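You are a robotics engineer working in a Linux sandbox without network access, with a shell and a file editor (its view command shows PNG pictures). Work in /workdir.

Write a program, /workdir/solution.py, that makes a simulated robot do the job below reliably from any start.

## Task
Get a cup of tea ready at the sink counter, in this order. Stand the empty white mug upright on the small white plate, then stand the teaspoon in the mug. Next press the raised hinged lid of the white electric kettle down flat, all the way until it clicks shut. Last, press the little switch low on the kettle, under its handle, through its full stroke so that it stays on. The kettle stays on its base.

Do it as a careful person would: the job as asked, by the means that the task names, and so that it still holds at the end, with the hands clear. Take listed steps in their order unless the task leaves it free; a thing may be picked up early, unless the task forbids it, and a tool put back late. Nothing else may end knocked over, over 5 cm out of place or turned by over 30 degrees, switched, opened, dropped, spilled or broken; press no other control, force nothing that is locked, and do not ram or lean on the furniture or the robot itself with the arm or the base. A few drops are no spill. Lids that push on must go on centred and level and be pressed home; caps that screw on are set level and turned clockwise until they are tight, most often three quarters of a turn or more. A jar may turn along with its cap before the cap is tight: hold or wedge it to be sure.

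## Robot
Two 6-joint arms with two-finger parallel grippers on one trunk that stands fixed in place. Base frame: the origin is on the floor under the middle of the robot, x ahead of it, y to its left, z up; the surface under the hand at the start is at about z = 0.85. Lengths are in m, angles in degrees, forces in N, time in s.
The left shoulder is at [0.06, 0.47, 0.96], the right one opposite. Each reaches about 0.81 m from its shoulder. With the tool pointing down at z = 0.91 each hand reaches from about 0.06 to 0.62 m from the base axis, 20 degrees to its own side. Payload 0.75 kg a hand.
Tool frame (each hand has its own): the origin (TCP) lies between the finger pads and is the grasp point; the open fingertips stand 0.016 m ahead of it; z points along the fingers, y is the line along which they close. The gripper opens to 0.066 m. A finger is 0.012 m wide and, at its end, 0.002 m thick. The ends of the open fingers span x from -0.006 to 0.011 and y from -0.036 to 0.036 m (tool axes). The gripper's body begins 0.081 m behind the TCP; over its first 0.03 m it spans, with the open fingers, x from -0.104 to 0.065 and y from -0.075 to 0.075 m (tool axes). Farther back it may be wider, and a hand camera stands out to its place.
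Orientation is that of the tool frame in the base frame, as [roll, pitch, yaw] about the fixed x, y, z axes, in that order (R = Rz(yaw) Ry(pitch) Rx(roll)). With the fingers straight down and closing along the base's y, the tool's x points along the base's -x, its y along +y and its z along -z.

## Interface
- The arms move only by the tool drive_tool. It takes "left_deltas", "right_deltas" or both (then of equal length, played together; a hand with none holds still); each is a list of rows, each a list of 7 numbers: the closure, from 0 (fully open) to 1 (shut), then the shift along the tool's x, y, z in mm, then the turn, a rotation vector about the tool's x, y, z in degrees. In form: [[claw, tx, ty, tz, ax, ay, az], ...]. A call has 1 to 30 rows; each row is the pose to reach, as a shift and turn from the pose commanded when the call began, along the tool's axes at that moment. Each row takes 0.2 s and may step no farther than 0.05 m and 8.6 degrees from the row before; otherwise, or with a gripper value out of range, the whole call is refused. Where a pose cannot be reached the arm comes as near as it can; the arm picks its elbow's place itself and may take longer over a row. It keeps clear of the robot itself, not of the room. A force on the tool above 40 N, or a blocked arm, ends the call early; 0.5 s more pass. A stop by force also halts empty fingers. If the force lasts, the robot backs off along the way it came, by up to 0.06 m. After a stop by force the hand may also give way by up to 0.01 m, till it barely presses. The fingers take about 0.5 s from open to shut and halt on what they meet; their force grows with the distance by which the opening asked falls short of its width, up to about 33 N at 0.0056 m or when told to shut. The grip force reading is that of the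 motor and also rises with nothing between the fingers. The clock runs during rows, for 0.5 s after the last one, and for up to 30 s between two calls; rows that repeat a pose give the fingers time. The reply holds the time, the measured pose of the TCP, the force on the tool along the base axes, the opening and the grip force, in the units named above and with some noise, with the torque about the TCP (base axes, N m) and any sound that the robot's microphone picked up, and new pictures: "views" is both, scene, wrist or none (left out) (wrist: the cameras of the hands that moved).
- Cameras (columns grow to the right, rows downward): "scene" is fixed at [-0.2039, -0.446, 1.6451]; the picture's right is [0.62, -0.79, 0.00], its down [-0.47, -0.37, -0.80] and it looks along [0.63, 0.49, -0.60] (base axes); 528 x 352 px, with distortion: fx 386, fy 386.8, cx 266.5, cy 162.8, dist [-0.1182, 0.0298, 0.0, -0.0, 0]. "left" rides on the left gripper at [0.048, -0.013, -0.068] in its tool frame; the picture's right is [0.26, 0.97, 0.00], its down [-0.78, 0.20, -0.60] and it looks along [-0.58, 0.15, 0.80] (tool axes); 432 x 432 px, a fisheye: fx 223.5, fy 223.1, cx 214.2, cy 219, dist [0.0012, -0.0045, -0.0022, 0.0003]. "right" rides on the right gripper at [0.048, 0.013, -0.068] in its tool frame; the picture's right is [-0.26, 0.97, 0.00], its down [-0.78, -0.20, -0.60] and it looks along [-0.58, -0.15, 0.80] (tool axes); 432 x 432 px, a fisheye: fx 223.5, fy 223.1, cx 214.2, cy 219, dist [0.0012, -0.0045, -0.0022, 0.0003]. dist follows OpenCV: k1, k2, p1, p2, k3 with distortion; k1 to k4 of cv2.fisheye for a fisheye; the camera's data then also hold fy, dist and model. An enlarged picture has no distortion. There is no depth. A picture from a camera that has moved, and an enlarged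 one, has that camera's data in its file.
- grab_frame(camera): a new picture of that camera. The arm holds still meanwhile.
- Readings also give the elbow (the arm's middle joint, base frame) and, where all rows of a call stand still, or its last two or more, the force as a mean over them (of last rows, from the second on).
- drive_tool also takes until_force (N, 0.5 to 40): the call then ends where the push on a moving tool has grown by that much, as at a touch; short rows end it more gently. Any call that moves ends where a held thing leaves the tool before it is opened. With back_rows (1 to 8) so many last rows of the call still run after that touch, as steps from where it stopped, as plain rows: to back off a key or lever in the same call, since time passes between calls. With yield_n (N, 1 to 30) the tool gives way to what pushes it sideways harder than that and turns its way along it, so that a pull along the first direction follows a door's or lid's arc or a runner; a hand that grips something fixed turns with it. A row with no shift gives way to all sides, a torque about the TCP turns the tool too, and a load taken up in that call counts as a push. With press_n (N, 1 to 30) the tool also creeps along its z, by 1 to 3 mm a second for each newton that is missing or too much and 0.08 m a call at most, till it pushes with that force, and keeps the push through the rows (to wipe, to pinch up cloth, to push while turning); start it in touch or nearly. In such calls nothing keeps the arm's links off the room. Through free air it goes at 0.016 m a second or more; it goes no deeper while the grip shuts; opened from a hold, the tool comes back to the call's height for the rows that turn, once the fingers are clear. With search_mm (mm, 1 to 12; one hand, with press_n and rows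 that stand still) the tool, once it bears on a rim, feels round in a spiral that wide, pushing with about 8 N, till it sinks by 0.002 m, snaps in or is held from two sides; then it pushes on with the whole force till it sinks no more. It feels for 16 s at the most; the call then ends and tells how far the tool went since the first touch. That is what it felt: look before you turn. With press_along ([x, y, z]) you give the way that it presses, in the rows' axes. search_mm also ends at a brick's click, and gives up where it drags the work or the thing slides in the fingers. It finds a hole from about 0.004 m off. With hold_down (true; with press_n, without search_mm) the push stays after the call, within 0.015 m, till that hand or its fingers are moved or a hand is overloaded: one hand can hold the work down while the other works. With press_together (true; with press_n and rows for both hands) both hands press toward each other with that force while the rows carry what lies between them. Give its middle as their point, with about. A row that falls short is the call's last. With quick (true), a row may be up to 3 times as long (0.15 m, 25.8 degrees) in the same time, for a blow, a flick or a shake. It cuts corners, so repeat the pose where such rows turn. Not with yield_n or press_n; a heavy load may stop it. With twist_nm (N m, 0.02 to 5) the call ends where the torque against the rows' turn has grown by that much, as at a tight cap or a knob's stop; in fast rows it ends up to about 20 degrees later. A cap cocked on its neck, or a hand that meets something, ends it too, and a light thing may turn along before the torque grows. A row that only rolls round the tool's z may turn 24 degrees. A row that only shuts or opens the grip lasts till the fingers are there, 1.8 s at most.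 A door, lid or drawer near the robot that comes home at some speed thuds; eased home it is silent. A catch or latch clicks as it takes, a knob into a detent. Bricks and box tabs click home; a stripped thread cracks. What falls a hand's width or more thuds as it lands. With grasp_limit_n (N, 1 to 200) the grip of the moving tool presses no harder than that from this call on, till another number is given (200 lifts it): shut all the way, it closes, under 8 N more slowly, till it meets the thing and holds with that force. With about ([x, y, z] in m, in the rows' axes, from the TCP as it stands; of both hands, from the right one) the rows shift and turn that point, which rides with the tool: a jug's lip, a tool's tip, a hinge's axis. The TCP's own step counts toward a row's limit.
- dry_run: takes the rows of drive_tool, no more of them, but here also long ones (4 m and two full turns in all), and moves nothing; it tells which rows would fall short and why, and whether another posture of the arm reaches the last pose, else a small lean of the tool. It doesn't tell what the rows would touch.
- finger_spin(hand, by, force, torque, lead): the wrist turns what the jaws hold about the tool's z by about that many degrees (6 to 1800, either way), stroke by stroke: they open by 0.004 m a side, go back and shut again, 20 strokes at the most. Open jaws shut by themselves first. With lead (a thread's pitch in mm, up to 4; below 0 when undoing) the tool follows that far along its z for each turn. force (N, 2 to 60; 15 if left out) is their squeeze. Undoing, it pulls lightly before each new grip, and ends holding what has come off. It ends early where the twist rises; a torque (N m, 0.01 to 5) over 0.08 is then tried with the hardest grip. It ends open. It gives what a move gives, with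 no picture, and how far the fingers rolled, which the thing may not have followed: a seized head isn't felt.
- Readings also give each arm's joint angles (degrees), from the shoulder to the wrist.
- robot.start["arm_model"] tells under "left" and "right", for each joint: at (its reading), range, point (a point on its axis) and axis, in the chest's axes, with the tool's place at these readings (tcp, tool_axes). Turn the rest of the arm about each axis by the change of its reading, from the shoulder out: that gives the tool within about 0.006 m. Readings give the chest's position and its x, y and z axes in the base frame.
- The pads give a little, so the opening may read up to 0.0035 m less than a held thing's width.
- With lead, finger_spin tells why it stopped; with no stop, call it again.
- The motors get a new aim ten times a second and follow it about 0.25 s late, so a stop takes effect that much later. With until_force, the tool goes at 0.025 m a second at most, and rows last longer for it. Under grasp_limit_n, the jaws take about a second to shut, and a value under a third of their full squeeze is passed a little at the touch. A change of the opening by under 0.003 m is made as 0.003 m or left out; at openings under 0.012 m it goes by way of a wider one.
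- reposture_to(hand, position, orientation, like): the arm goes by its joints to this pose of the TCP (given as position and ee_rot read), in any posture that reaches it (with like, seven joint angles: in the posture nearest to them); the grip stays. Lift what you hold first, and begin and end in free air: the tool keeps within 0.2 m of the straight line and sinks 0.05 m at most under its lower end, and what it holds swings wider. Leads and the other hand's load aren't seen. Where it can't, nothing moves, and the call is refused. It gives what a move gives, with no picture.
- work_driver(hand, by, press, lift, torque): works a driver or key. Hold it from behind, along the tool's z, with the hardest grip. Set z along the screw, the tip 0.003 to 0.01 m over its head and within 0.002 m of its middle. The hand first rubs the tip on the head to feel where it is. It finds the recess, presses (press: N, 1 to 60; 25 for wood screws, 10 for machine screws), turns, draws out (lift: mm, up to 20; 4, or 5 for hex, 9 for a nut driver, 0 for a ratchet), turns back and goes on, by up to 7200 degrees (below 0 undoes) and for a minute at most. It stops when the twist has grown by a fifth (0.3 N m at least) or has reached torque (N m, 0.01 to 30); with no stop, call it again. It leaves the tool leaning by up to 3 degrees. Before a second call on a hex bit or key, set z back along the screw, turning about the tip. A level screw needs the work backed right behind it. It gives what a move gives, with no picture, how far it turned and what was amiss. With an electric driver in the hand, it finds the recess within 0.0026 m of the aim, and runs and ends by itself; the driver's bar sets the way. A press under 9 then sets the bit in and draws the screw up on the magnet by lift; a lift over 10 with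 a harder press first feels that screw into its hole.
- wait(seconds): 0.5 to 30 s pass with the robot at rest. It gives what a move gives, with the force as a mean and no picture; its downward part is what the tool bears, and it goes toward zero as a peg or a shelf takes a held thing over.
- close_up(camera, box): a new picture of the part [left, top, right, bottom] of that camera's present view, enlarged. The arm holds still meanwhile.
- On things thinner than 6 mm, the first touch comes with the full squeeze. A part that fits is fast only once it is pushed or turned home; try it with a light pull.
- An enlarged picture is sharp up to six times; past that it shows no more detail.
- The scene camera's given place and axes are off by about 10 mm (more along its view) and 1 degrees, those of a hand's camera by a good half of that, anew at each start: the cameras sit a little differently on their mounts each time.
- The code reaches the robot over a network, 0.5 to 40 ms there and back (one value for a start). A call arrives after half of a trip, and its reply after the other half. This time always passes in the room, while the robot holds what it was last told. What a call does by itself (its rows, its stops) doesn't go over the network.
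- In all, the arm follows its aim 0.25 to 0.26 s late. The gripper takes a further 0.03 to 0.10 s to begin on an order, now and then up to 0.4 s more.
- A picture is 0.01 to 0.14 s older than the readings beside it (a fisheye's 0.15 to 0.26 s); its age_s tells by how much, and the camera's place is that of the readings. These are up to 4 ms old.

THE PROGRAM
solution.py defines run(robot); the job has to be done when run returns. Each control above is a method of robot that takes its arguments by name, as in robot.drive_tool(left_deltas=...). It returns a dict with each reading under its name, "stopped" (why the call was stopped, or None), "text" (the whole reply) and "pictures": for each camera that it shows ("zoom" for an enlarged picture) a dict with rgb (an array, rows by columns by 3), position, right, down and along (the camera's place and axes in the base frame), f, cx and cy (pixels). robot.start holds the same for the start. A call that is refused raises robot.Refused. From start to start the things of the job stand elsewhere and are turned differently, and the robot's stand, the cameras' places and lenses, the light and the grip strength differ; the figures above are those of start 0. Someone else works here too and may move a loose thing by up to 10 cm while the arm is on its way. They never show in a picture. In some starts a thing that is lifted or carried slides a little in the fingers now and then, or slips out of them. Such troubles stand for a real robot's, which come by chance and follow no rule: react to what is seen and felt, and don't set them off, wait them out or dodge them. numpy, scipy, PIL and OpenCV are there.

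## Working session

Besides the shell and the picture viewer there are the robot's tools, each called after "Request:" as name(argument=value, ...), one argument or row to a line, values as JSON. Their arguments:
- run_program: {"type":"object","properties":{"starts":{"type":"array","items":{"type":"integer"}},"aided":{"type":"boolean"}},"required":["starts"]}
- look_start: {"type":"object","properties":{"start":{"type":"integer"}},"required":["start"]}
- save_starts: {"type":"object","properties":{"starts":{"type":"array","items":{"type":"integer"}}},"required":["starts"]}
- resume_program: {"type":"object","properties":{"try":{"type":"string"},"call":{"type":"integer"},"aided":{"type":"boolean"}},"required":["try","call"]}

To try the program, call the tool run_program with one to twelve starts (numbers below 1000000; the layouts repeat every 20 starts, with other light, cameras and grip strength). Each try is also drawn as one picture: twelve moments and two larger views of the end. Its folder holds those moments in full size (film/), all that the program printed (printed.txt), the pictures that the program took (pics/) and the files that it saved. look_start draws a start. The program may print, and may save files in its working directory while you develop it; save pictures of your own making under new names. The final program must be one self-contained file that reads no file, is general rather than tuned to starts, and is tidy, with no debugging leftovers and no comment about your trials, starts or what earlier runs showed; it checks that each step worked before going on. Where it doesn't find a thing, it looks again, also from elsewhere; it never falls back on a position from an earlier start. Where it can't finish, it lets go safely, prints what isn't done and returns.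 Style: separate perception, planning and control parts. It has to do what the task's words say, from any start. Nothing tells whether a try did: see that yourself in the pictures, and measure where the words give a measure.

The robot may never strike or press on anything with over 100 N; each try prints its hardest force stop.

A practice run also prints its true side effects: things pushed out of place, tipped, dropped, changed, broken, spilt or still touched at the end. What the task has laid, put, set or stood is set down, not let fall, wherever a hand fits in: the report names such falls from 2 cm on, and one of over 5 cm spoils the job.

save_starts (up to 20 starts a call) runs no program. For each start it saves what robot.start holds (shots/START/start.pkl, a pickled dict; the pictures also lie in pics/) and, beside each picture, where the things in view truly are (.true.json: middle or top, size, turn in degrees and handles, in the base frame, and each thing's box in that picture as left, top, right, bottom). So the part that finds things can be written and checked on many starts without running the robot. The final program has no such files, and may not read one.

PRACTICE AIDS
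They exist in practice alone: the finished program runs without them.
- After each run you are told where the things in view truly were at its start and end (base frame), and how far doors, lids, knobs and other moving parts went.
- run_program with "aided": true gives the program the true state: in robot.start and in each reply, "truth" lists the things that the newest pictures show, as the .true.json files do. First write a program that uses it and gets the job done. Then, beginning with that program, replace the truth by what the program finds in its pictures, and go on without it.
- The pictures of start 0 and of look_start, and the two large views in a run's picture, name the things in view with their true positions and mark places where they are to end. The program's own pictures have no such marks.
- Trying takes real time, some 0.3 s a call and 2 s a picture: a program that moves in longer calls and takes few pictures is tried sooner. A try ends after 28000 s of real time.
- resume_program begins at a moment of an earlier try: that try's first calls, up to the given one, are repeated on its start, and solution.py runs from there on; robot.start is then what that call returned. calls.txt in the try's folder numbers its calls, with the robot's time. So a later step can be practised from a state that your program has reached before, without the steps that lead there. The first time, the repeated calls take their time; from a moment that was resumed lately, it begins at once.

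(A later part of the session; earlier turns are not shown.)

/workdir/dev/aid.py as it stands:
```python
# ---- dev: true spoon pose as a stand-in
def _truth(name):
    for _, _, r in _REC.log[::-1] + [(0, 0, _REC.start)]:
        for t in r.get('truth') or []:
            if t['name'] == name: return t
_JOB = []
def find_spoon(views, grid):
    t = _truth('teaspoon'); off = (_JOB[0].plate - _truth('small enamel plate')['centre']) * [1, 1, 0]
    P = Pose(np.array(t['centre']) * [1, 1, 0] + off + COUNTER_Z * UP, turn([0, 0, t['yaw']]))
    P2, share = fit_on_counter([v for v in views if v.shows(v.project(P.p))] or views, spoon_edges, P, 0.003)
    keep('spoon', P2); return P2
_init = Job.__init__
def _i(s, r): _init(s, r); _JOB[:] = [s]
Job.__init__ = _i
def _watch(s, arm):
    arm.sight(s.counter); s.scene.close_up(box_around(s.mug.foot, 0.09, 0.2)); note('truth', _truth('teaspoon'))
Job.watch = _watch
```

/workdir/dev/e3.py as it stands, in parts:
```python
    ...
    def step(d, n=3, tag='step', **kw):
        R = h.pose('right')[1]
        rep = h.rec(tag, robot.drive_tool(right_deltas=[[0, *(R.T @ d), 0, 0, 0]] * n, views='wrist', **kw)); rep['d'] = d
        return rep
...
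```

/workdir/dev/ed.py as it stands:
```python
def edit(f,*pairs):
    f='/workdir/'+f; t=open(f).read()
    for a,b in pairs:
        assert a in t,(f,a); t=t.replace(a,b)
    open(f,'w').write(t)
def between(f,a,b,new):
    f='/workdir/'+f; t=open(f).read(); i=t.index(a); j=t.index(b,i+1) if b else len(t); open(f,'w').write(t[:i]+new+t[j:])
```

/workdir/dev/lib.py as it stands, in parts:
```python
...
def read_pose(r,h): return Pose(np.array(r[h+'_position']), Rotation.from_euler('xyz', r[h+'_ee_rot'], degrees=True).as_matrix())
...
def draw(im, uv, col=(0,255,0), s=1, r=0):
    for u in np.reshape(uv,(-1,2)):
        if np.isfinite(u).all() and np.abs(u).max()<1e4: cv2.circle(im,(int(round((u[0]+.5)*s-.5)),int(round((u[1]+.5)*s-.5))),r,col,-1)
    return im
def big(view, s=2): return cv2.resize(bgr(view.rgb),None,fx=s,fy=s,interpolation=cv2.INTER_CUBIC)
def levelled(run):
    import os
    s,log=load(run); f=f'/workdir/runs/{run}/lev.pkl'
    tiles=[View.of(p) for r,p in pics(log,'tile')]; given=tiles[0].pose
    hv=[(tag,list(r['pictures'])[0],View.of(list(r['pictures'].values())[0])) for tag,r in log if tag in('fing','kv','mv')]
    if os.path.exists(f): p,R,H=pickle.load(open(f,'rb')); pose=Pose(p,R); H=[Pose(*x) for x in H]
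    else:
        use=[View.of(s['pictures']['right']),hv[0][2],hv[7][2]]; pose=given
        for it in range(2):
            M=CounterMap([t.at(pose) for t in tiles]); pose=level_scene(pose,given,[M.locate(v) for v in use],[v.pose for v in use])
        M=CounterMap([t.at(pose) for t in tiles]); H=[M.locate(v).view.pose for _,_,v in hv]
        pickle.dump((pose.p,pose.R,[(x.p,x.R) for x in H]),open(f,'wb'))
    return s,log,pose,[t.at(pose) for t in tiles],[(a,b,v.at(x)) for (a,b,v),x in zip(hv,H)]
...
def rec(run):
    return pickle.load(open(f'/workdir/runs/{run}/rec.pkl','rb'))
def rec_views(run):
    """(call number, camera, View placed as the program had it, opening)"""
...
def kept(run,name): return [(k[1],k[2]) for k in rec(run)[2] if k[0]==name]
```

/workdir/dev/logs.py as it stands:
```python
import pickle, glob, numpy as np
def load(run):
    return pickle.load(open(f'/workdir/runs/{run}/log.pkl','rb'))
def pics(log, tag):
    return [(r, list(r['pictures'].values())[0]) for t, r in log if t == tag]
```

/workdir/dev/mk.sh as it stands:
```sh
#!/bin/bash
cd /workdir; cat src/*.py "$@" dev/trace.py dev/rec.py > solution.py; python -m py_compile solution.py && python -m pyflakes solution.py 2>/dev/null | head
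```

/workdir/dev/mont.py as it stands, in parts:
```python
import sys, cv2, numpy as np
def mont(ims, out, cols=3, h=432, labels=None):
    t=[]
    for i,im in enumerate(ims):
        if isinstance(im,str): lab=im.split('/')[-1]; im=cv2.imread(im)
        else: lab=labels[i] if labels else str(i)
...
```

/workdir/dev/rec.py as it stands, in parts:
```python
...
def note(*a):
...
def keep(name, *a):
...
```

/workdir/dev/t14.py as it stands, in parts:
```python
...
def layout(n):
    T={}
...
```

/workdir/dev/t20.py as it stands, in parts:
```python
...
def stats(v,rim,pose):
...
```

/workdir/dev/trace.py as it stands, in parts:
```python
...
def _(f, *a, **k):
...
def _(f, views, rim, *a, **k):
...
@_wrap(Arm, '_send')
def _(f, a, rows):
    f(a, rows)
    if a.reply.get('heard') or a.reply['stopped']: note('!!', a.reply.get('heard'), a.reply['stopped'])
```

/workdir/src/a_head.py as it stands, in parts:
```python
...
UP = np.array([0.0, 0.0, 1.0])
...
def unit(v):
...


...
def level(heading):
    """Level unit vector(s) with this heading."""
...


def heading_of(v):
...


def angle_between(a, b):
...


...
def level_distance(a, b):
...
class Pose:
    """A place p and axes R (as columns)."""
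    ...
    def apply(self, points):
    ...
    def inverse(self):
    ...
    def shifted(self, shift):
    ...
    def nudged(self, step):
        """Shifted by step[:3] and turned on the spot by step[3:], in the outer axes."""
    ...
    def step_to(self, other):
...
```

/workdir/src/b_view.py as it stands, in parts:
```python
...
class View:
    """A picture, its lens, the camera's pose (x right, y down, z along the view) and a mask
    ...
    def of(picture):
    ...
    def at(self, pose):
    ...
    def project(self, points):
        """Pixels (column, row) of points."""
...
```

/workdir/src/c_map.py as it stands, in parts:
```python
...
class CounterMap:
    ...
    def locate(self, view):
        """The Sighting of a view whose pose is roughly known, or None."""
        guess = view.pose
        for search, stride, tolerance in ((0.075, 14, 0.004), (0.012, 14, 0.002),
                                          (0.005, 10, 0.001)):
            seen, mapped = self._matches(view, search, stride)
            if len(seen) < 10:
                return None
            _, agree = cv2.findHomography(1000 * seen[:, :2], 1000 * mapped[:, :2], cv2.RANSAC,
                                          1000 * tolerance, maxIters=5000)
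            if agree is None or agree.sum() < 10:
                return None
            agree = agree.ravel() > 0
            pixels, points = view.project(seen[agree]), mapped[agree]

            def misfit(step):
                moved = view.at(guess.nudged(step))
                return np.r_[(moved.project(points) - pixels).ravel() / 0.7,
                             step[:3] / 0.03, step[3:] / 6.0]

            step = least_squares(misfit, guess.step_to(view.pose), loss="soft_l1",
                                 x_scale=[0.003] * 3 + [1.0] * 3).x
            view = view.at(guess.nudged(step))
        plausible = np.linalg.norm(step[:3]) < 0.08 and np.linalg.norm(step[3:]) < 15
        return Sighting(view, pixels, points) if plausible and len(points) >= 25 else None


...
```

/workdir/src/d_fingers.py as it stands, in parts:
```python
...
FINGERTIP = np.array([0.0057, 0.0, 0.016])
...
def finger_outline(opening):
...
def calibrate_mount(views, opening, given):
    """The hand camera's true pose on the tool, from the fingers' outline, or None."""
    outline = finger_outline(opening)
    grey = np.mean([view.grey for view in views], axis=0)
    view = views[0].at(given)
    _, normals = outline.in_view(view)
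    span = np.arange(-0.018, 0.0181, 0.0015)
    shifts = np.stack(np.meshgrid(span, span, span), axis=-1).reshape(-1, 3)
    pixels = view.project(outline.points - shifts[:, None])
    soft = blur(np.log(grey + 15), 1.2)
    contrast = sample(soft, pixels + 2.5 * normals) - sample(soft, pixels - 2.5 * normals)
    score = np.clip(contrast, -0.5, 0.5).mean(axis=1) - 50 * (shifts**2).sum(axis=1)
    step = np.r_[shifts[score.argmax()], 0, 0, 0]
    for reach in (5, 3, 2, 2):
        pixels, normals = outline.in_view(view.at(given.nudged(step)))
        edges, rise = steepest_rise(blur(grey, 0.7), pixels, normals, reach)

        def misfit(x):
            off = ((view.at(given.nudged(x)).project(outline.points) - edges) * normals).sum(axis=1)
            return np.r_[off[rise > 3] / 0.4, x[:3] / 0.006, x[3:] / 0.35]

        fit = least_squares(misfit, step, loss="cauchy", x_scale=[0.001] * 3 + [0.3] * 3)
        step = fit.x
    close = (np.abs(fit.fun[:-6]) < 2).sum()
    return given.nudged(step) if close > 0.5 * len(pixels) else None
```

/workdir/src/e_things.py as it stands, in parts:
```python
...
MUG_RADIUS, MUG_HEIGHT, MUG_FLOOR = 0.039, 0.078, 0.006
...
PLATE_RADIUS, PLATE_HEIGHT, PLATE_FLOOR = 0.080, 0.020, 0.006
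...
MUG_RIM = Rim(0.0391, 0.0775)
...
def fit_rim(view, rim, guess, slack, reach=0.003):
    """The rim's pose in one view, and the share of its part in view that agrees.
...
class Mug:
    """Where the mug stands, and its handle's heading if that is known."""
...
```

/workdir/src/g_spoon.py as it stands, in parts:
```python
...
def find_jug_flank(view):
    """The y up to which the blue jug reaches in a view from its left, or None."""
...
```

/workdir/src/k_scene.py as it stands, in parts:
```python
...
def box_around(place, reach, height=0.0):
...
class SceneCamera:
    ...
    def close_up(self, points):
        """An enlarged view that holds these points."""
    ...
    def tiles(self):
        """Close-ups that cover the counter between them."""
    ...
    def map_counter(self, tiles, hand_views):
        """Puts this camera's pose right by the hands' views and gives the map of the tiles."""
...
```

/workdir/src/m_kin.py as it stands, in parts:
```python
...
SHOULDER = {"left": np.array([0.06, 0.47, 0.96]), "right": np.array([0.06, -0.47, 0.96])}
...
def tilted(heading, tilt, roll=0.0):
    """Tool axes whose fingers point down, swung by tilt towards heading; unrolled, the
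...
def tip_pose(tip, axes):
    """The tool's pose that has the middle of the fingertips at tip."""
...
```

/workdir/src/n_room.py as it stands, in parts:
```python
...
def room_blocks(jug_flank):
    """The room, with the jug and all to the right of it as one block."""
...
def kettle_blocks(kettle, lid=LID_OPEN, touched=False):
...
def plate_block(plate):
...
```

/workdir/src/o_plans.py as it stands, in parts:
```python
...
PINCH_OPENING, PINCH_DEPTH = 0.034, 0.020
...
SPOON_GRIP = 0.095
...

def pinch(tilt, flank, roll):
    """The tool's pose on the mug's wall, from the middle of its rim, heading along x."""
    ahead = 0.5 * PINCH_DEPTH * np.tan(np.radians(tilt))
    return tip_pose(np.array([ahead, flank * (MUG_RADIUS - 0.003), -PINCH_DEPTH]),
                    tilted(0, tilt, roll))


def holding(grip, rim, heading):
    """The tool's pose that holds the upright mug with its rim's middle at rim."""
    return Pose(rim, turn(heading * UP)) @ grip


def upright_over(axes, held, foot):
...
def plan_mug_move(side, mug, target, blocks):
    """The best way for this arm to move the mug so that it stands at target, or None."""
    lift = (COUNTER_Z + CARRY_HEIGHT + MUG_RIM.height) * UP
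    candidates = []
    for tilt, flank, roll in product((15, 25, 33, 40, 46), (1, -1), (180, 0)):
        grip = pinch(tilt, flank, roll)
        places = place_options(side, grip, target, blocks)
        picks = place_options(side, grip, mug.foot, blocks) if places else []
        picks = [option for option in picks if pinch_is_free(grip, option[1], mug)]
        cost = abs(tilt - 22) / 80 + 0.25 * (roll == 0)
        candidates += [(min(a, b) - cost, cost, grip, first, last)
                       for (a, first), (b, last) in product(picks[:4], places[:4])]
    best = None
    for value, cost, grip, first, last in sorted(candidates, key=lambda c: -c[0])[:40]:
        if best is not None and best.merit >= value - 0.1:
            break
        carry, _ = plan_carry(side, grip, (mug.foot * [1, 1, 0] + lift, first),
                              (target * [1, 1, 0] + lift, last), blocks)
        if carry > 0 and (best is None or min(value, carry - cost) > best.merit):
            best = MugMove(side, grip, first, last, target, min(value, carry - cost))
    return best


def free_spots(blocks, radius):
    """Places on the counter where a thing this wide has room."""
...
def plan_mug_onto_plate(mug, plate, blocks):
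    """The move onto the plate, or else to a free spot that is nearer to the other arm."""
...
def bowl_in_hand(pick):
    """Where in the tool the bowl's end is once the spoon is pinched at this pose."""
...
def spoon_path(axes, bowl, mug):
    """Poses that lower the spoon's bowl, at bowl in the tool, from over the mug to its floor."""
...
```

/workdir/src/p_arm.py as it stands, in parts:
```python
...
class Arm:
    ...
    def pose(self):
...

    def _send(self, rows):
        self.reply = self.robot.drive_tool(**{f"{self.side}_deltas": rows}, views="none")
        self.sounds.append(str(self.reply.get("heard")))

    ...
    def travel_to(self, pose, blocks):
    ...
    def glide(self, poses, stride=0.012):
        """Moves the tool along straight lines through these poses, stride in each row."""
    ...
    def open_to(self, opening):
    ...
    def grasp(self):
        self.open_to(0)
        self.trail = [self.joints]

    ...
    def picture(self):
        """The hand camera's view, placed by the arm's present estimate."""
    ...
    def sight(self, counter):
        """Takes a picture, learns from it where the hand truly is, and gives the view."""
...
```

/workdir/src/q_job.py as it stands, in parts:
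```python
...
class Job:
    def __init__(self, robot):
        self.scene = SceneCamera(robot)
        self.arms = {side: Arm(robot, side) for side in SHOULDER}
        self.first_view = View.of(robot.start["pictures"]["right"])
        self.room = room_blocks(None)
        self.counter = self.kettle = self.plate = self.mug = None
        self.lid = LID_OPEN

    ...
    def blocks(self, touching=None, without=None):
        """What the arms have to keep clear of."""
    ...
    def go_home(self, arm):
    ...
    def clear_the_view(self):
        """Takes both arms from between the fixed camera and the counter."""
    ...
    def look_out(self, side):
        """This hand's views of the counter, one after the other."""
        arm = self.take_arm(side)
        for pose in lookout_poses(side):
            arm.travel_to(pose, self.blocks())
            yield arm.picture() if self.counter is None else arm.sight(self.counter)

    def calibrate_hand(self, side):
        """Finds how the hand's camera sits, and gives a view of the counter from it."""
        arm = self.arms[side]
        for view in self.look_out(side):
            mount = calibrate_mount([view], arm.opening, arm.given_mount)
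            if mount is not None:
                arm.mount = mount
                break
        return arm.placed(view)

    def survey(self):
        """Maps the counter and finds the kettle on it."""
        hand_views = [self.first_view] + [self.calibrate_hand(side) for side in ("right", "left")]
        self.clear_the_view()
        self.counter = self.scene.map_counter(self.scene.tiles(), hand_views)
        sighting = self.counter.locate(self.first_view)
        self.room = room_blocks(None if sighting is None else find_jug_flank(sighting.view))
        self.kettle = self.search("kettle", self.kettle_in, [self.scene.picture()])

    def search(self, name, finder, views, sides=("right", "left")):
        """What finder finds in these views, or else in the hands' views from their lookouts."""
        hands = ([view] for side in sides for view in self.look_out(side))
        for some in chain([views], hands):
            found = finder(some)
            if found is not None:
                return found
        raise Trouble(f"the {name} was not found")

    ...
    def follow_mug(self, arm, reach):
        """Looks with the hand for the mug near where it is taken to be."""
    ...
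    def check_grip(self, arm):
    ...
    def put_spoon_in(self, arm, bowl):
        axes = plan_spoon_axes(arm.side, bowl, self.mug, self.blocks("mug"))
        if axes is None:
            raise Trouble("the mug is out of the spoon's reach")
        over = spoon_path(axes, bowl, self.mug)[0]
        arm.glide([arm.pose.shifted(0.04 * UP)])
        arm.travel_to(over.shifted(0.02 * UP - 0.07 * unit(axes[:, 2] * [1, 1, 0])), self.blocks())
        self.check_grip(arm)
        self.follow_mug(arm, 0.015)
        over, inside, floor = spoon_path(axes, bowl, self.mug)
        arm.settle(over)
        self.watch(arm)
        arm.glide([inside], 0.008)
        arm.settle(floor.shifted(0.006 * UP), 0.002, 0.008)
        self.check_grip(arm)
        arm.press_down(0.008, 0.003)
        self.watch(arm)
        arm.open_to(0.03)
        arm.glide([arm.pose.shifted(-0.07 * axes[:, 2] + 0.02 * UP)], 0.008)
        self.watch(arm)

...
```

View /workdir/view/a.png

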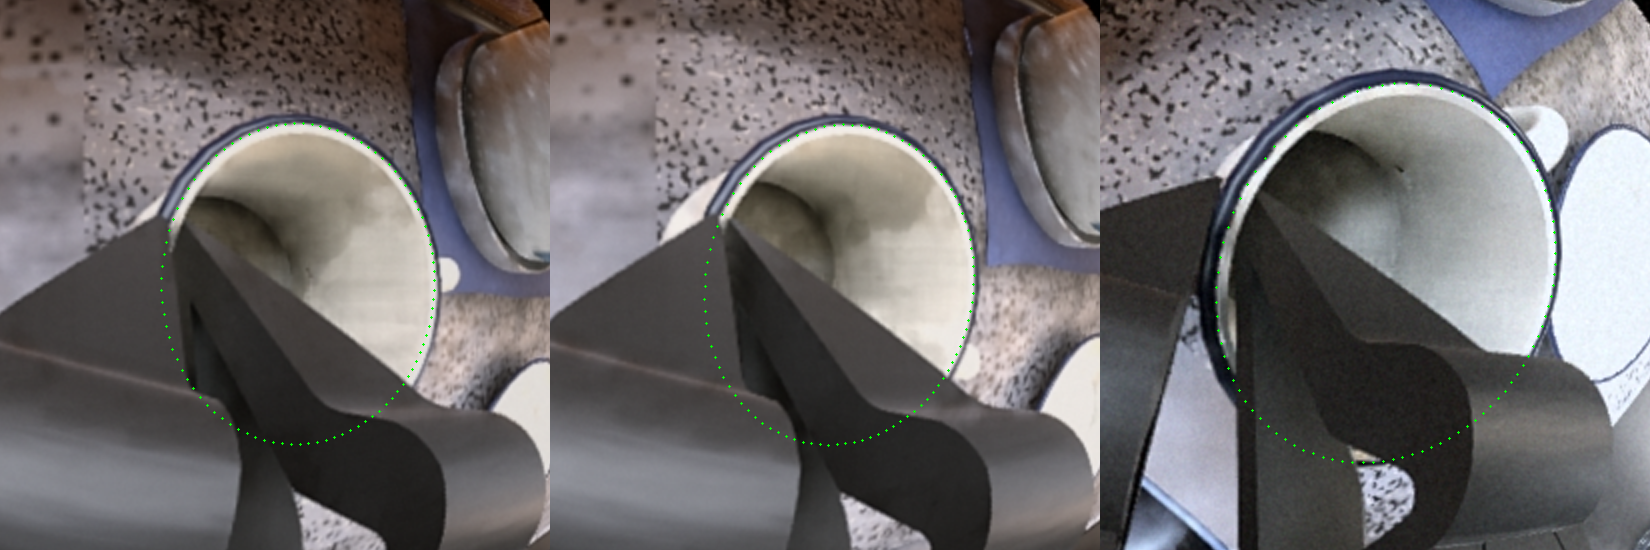

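```bash
cd /workdir && cat > /tmp/e.py <<'EOF'
exec(open('/workdir/dev/ed.py').read())
between('src/o_plans.py','def pinch(','def holding','''def pinch(tilt, flank, roll):
    """The tool's pose on the mug's wall, from the middle of its rim, heading along x.

    The flat fingers span a chord of the wall. It is kept short and set evenly about the
    flank, or else the mug would twist as they shut."""
    slope = np.tan(np.radians(tilt + (20 if roll else 12)))
    behind = min(0.025, (PINCH_DEPTH + 0.002) * slope)
    tip = np.array([behind / 2 + 0.004, flank * (MUG_RADIUS - 0.0035), 0.002 - behind / slope])
    return tip_pose(tip, tilted(0, tilt, roll))


''')
edit('src/o_plans.py',("product((15, 25, 33, 40, 46), (1, -1), (180, 0))","product((10, 18, 24, 30, 36), (1, -1), (180, 0))"),
 ("cost = abs(tilt - 22) / 80 + 0.25 * (roll == 0)","cost = abs(tilt - 15) / 45 + 0.3 * (roll == 0)"))
edit('src/c_map.py',("step[:3] / 0.03, step[3:] / 6.0]","step[:3] / 0.01, step[3:] / 3.0]"),("len(points) >= 25","len(points) >= 45"))
edit('src/p_arm.py',("    def _send(self, rows):","    def _send(self, rows, **options):"),
 ('rows}, views="none")','rows}, views="none", **options)'),
 ("""        self.open_to(0)
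        self.trail""","""        \"\"\"Shuts the fingers slowly.\"\"\"
        self.claw = 1.0
        self._send([[1.0] + [0.0] * 6] * 6, grasp_limit_n=100)
        self.trail"""))
edit('dev/trace.py',("def _(f, a, rows):\n    f(a, rows)","def _(f, a, rows, **k):\n    f(a, rows, **k)"))
edit('src/q_job.py',("""        arm.travel_to(over.shifted(0.02 * UP - 0.07 * unit(axes[:, 2] * [1, 1, 0])), self.blocks())
        self.check_grip(arm)
        self.follow_mug(arm, 0.015)
        over, inside, floor = spoon_path(axes, bowl, self.mug)
""","""        heading = heading_of(axes[:, 2])
        arm.travel_to(Pose(self.mug.rim + 0.075 * UP - 0.075 * level(heading), tilted(heading, 12)),
                      self.blocks())
        self.check_grip(arm)
        self.follow_mug(arm, 0.015)
        over, inside, floor = spoon_path(axes, bowl, self.mug)
        arm.glide([over.shifted(0.01 * UP - 0.03 * level(heading))])
"""))
edit('dev/aid.py',("    arm.sight(s.counter); s.scene.close_up(box_around(s.mug.foot, 0.09, 0.2)); note('truth', _truth('teaspoon'))",
 "    keep('view', arm.side, arm.picture().pose, arm.opening); s.scene.close_up(box_around(s.mug.foot, 0.09, 0.2)); t = _truth('teaspoon'); off = (s.plate - _truth('small enamel plate')['centre']) * [1, 1, 0]\n    note('truth', t.get('tilt'), t.get('foot_top_z'), 'centre-mug', np.round(1000 * (t['centre'] + off - s.mug.foot)), 'expected', np.round(1000 * (arm.pose.apply(FINGERTIP + unit(_B[0] - FINGERTIP) * (SPOON_GRIP - .0625)) - s.mug.foot)))"),
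 ("Job.watch = _watch","Job.watch = _watch\n_B = []; _bih = bowl_in_hand\ndef bowl_in_hand(p):\n    _B[:] = [_bih(p)]; return _B[0]"))
EOF
python /tmp/e.py; cat dev/t14.py | head -30; python dev/t14.py 2>&1 | cut -c1-200; python - <<'EOF'
exec(open('/workdir/dev/lib.py').read())
V={i:v for i,c,v,o in rec_views('007_start0')}
exec(open('/workdir/dev/t20.py').read().split('\n',2)[2].split('I=np.eye')[0])
for b,p in ((65,[.503,.166,.955]),(104,[.486,.1755,.952])):
    P,sh=fit_rim(V[b],MUG_RIM,Pose(np.array(p),np.eye(3)),[.01,.01,.01,15],0.006); print(sh,P.p,stats(V[b],MUG_RIM,P))
EOF
```

```text
exec(open('/workdir/dev/lib.py').read())
def layout(n):
    T={}
    for f in glob.glob(f'/workdir/shots/{n}/pics/*.true.json'):
        j=json.load(open(f)); j=j if isinstance(j,list) else j.get('things',j); T.update({t['name']:t for t in j})
    m=T['white mug']; mug=Mug((np.array(m['centre'])-0.0193*level(float(m['yaw'])))*[1,1,0]+.85*UP,float(m['yaw']))
    plate=np.array(T['small enamel plate']['centre'])*[1,1,0]+.85*UP
    K=Pose(np.array(T['kettle lid']['pivot'])-turn([0,0,-80])@LID_HINGE,turn([0,0,-80]))
    s=T['teaspoon']; return mug,plate,K,Pose(np.array(s['centre'])*[1,1,0]+.85*UP,turn([0,0,s['yaw']]))
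if __name__=='__main__':
  for n in range(20):
    mug,plate,K,sp=layout(n); B=room_blocks(K.p[1]-0.48)+kettle_blocks(K)+[plate_block(plate)]; t0=time.time()
    m=plan_mug_onto_plate(mug,plate,B); t1=time.time()-t0
    d='none' if m is None else f"{m.side} tilt {angle_between(m.grip.R[:,2],-UP):.0f} cam{'top' if m.grip.R[0,0]>0 else 'und'} {m.pick_heading:.0f} {m.place_heading:.0f} m {m.merit:.2f} relay {level_distance(m.target,plate):.2f}"
    on=Mug(plate+PLATE_FLOOR*UP,None if m is None else mug.handle+m.place_heading-m.pick_heading)
    p=plan_spoon_pick('right',sp,B+mug_blocks(on)); SB=bowl_in_hand(p[1]); a=plan_spoon_axes("right",SB,on,B+mug_blocks(on,True))
    l=plan_lid_push(K,room_blocks(None)+kettle_blocks(K,0,True)+mug_blocks(on)); w=plan_switch_push(K,room_blocks(None)+kettle_blocks(K,0,True)+mug_blocks(on))
    print(n,plate[:2],d,f'{t1:.1f}s |',p and round(p[0],2),None if a is None else (joints_for('right',spoon_path(a,SB,on)[2]).round().astype(int).tolist(),round(heading_of(a[:,2])),round(angle_between(a[:,2],-UP))),l and (round(l.heading),l.tilt),w and (round(w.heading),w.tilt))
0 [ 0.354 -0.099] left tilt 30 camtop -20 -33 m 0.59 relay 0.00 0.4s | 0.6 ([71, 15, 118, -95, 54, 129], 12, 70) (45, 48) (55, 60)
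1 [ 0.355 -0.099] left tilt 30 camtop -20 -33 m 0.59 relay 0.00 0.4s | 0.6 ([71, 15, 118, -95, 54, 129], 12, 70) (45, 48) (55, 60)
2 [ 0.355 -0.184] left tilt 18 camtop -61 -77 m 0.88 relay 0.18 0.6s | 0.6 ([67, 6, 131, -95, 57, 134], 4, 70) (45, 48) (55, 60)
3 [ 0.356 -0.017] left tilt 18 camtop -19 -39 m 0.88 relay 0.00 0.5s | 0.6 ([73, 24, 102, -93, 51, 121], 17, 70) (45, 48) (55, 60)
4 [ 0.353 -0.049] left tilt 18 camtop -11 -31 m 0.86 relay 0.00 0.5s | 0.6 ([73, 20, 109, -94, 52, 125], 15, 70) (45, 48) (55, 60)
5 [0.355 0.035] left tilt 18 camtop -51 -76 m 0.88 relay 0.00 0.5s | 0.6 ([74, 31, 91, -89, 50, 115], 20, 70) (45, 48) (55, 60)
6 [ 0.354 -0.073] left tilt 24 camtop -10 -32 m 0.73 relay 0.00 0.5s | 0.6 ([43, 11, 124, 124, 36, -142], 73, 70) (45, 48) (55, 60)
7 [ 0.352 -0.018] left tilt 18 camtop -54 -79 m 0.85 relay 0.00 0.6s | 0.6 ([73, 24, 103, -93, 51, 122], 17, 70) (45, 48) (55, 60)
8 [ 0.357 -0.065] left tilt 24 camtop -5 -31 m 0.64 relay 0.00 0.5s | 0.6 ([64, 12, 122, -124, 35, 141], 34, 70) (45, 48) (55, 60)
9 [0.355 0.026] left tilt 18 camtop -57 -76 m 0.88 relay 0.00 0.6s | 0.6 ([74, 30, 93, -90, 50, 116], 19, 70) (45, 48) (55, 60)
10 [ 0.354 -0.145] left tilt 36 camtop -1 -44 m -0.24 relay 0.00 0.3s | 0.26 ([69, 10, 126, -96, 56, 132], 8, 70) (45, 48) (55, 60)
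11 [ 0.364 -0.107] left tilt 36 camtop -51 -82 m 0.44 relay 0.00 0.4s | 0.6 ([69, 15, 118, -95, 54, 129], 10, 70) (45, 48) (55, 60)
12 [ 0.353 -0.096] left tilt 30 camtop -14 -33 m 0.59 relay 0.00 0.4s | 0.6 ([71, 15, 118, -95, 54, 129], 12, 70) (45, 48) (55, 60)
13 [ 0.354 -0.002] left tilt 18 camtop -58 -78 m 0.88 relay 0.00 0.6s | 0.49 ([74, 26, 100, -92, 51, 120], 18, 70) (45, 48) (55, 60)
14 [ 0.348 -0.089] left tilt 24 camtop 4 -33 m 0.60 relay 0.00 0.4s | 0.6 ([72, 15, 117, -95, 54, 129], 13, 70) (45, 48) (55, 60)
15 [ 0.352 -0.174] right tilt 36 camtop 83 75 m 0.42 relay 0.00 0.3s | 0.6 ([68, 7, 130, -95, 57, 134], 5, 70) (45, 48) (55, 60)
16 [ 0.357 -0.027] left tilt 18 camtop -2 -29 m 0.86 relay 0.00 0.6s | 0.6 ([73, 23, 104, -93, 52, 122], 16, 70) (45, 48) (55, 60)
17 [ 0.351 -0.144] left tilt 36 camtop -3 -45 m -0.11 relay 0.00 0.3s | 0.6 ([61, 3, 136, -125, 39, 145], 28, 70) (45, 48) (55, 60)
18 [0.356 0.02 ] left tilt 18 camtop -15 -37 m 0.88 relay 0.00 0.6s | 0.6 ([74, 29, 94, -90, 50, 117], 19, 70) (45, 48) (55, 60)
19 [ 0.36  -0.179] left tilt 36 camtop -59 -77 m 0.45 relay 0.18 0.5s | 0.6 ([67, 7, 130, -95, 57, 134], 4, 70) (45, 48) (55, 60)
0.4791666666666667 [0.503 0.162 0.957] (23, array([0.55, 0.66, 0.72, 0.76, 0.8 ]), array([0., 0.]))
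0.4583333333333333 [0.485 0.172 0.953] (22, array([0.62, 0.63, 0.71, 0.75, 0.8 ]), array([0., 0.]))
```

```bash
cd /workdir && cat > /tmp/e.py <<'EOF'
exec(open('/workdir/dev/ed.py').read())
between('src/o_plans.py','def plan_mug_onto_plate','def plan_spoon_pick','''def plan_mug_onto_plate(mug, plate, blocks):
    """The move onto the plate or, if that is awkward, to a spot that both arms reach well."""
    moves = [plan_mug_move(side, mug, plate + PLATE_FLOOR * UP, blocks) for side in SHOULDER]
    best = max(filter(None, moves), key=lambda move: move.merit, default=None)
    if best is not None and best.merit > 0.5:
        return best
    side = min(SHOULDER, key=lambda name: level_distance(SHOULDER[name], mug.foot))
    spots = free_spots(blocks, 0.075)
    farther = np.max([level_distance(spots, shoulder) for shoulder in SHOULDER.values()], axis=0)
    for spot in spots[np.argsort(farther)[:6]]:
        if level_distance(spot, mug.foot) < 0.05:
            break
        move = plan_mug_move(side, mug, spot, blocks)
        if move is not None and (best is None or move.merit > best.merit + 0.15):
            return move
    return best


''')
EOF
python /tmp/e.py; rm -f view/a.png; python - <<'EOF'
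exec(open('/workdir/dev/t14.py').read().split("if __name__")[0])
for n in (0,2,10,11,15,17,19):
    mug,plate,K,sp=layout(n); B=room_blocks(K.p[1]-0.48)+kettle_blocks(K)+[plate_block(plate)]; out=[]
    for k in range(3):
        m=plan_mug_onto_plate(mug,plate,B); out.append(f"{m.side} t{angle_between(m.grip.R[:,2],-UP):.0f} m{m.merit:.2f} {m.target[:2]}")
        if level_distance(m.target,plate)<.01: break
        mug=Mug(m.target,mug.handle+m.place_heading-m.pick_heading)
    print(n,out)
V={i:v for i,c,v,o in rec_views('007_start0')}; v=V[65]
im=big(v,1.5); c,_=cv2.findContours((cv2.resize(v.hidden,None,fx=1.5,fy=1.5)>.5).astype(np.uint8),cv2.RETR_LIST,cv2.CHAIN_APPROX_NONE); cv2.drawContours(im,c,-1,(0,255,0),1); cv2.imwrite('/workdir/view/a.png',im)
EOF
```

```text
0 ['left t30 m0.59 [ 0.354 -0.099]']
2 ['left t18 m0.88 [0.36 0.  ]', 'right t18 m0.88 [ 0.355 -0.184]']
10 ['left t18 m0.88 [0.36  0.025]', 'right t18 m0.88 [ 0.354 -0.145]']
11 ['left t18 m0.88 [0.36 0.05]', 'right t18 m0.86 [ 0.364 -0.107]']
15 ['left t18 m0.88 [0.36 0.  ]', 'right t18 m0.88 [ 0.352 -0.174]']
17 ['left t18 m0.88 [0.36  0.025]', 'right t18 m0.88 [ 0.351 -0.144]']
19 ['left t36 m0.45 [0.36 0.  ]', 'right t18 m0.88 [ 0.36  -0.179]']
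```

View /workdir/view/a.png

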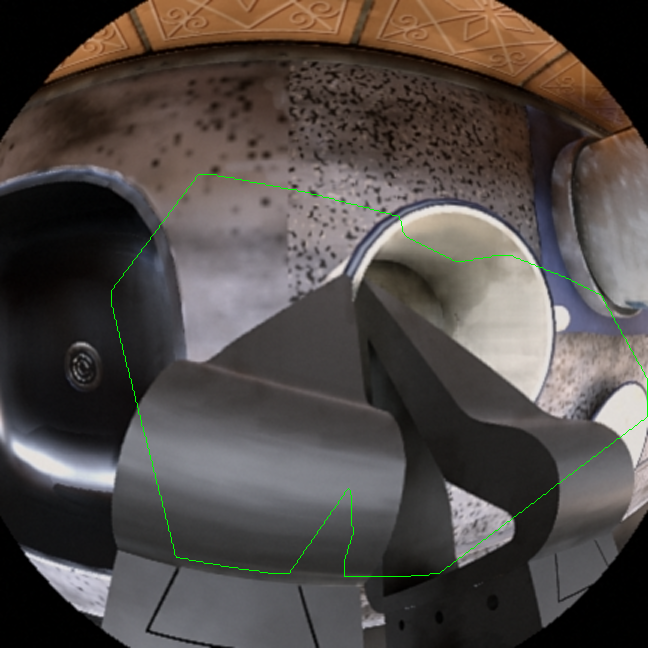

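```bash
cd /workdir && head -4 runs/007_start0/notes.txt; head -2 runs/006_start0/notes.txt; head -2 runs/007_start5/notes.txt; rm -f view/a.png; python - <<'EOF'
exec(open('/workdir/dev/lib.py').read())
s,log,k=rec('007_start0'); vs=rec_views('007_start0')
given=read_pose(s,'left').inverse()@View.of(s['pictures']['left']).pose
print(given.p, [(x[0],x[1][0],x[1][1][0]) for x in kept('007_start0','mount')][:30:6])
ims=[]
for i,c,v,o in vs:
    if c=='left' and i<24:
        m=calibrate_mount([replace(v,hidden=None)],.066,given); print(i,o,m and given.step_to(m)*[1000,1000,1000,1,1,1])
        im=big(v,2); ol=finger_outline(.066); draw(im,v.at(given).project(ol.points),(0,0,255),2,1)
        if m: draw(im,v.at(m).project(ol.points),(0,255,0),2,1)
        ims.append(im[200:800])
cv2.imwrite('/workdir/view/a.png',np.hstack(ims[:2]))
EOF
```

```text
[3] mount [1.3, 1.9, 1.5, 0.2, -0.6, 0.0]
[7] mount [-4.8, -5.5, -18.5, -0.0, -0.4, 0.3]
[14] scene [-5.2, -6.9, 9.0, 0.6, 0.5, -0.7]
[14] find_jug_flank -0.559
[3] mount [1.3, 1.8, 1.5, 0.1, -0.6, 0.0]
[7] mount [1.5, -8.3, 3.6, -0.7, -0.2, -0.2]
[3] mount [4.2, -1.0, -3.2, 0.1, 0.3, -0.6]
[7] mount [-1.3, 2.1, -1.1, -0.1, -0.6, -0.2]
[ 0.047 -0.012 -0.067] [(23, 'left', array([ 0.042, -0.018, -0.086])), (65, 'left', array([ 0.042, -0.018, -0.086])), (115, 'left', array([ 0.042, -0.018, -0.086]))]
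7 None [ -4.794  -5.527 -18.462  -0.023  -0.45    0.258]
23 0.066 [ 1.391 -7.891  3.594 -0.467 -0.125 -0.101]
```

View /workdir/view/a.png

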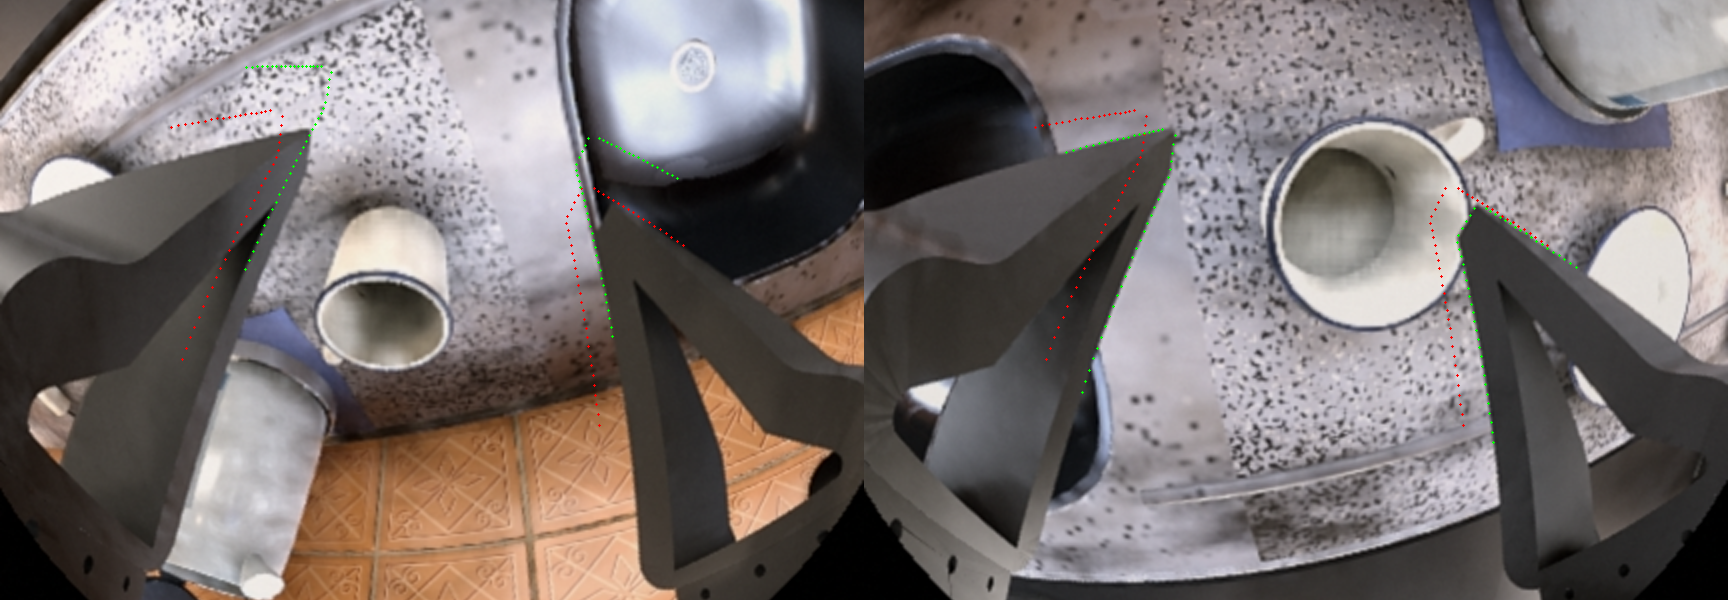

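```bash
cd /workdir && cat > /tmp/e.py <<'EOF'
exec(open('/workdir/dev/ed.py').read())
edit('src/d_fingers.py',("close > 0.5 * len(pixels)","close > 0.75 * len(pixels)"),
 ("np.arange(-0.018, 0.0181, 0.0015)","np.arange(-0.0165, 0.0166, 0.0015)"),("- 50 * (shifts**2)","- 150 * (shifts**2)"),
 ("from the fingers' outline, or None.","from the fingers' outline in views with\n    differing backgrounds, or None."))
between('src/q_job.py','    def calibrate_hand','    def search','''    def calibrate_hand(self, side):
        """Finds how the hand's camera sits, and gives its views of the counter."""
        arm = self.arms[side]
        views = [self.first_views[side], *self.look_out(side)]
        arm.mount = calibrate_mount(views, arm.opening, arm.given_mount) or arm.given_mount
        return [view.at(view.pose @ arm.given_mount.inverse() @ arm.mount) for view in views]

    def survey(self):
        """Maps the counter and finds the kettle on it."""
        right, left = self.calibrate_hand("right"), self.calibrate_hand("left")
        self.clear_the_view()
        self.counter = self.scene.map_counter(self.scene.tiles(), right + left[1:])
        sighting = self.counter.locate(right[0])
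        self.room = room_blocks(None if sighting is None else find_jug_flank(sighting.view))
        self.kettle = self.search("kettle", self.kettle_in, [self.scene.picture()])

''')
edit('src/q_job.py',('self.first_view = View.of(robot.start["pictures"]["right"])','self.first_views = {side: View.of(robot.start["pictures"][side]) for side in SHOULDER}'),
 ('''            arm.travel_to(pose, self.blocks())
            yield arm.picture() if self.counter is None else arm.sight(self.counter)
''','''            arm.travel_to(pose, self.blocks())
            yield arm.picture() if self.counter is None else arm.sight(self.counter)
        self.go_home(arm)
'''))
EOF
python /tmp/e.py; python - <<'EOF'
exec(open('/workdir/dev/lib.py').read())
src=open('/workdir/src/d_fingers.py').read().replace("return given.nudged(step) if close > 0.75 * len(pixels) else None","return np.round(step*[1000,1000,1000,1,1,1],1), round(close/len(pixels),2)"); exec(src)
for run in ('007_start0','007_start5'):
  s,log,k=rec(run); vs=rec_views(run)
  for side in SHOULDER:
    v0=View.of(s['pictures'][side]); given=read_pose(s,side).inverse()@v0.pose
    L=[replace(v,hidden=None) for i,c,v,o in vs if c==side and (o is None or o>.065)]
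    for some in ([v0],[L[0]],[v0,L[0]],[v0,L[0],L[1]]): print(run,side,len(some),*calibrate_mount(some,.066,given))
EOF
dev/mk.sh dev/aid.py
```

```text
007_start0 left 1 [-8.2 -7.2  5.2 -0.1 -0.1  0.1] 0.44
007_start0 left 1 [ 1.3 -8.2  3.4 -0.6 -0.  -0.2] 0.73
007_start0 left 2 [-3.8 -8.8 14.9 -0.2 -0.   0.3] 0.67
007_start0 left 3 [ 1.2 -8.1  3.7 -0.6  0.  -0.2] 0.91
007_start0 right 1 [ 1.6  2.   1.9  0.2 -0.8  0.1] 1.0
007_start0 right 1 [ 1.3  1.9  1.5  0.2 -0.6  0. ] 0.94
007_start0 right 2 [ 1.4  2.   1.8  0.3 -0.7  0.1] 1.0
007_start0 right 3 [ 1.4  2.1  1.8  0.3 -0.7  0.1] 1.0
007_start5 left 1 [-4.6  0.  16.8 -0.1 -0.6 -0.2] 0.53
007_start5 left 1 [-1.3  2.2 -0.9 -0.1 -0.6 -0.2] 0.88
007_start5 left 2 [-1.2  1.9 -0.5 -0.2 -0.9 -0.3] 0.85
007_start5 left 3 [-1.5  2.3 -0.8 -0.  -0.5 -0.1] 0.93
007_start5 right 1 [ 4.2 -1.  -2.9 -0.1  0.2 -0.5] 0.99
007_start5 right 1 [ 4.2 -1.1 -3.   0.1  0.2 -0.7] 0.89
007_start5 right 2 [ 4.2 -0.8 -2.7  0.1  0.1 -0.5] 1.0
007_start5 right 3 [ 4.2 -1.  -2.6 -0.   0.2 -0.5] 1.0
```

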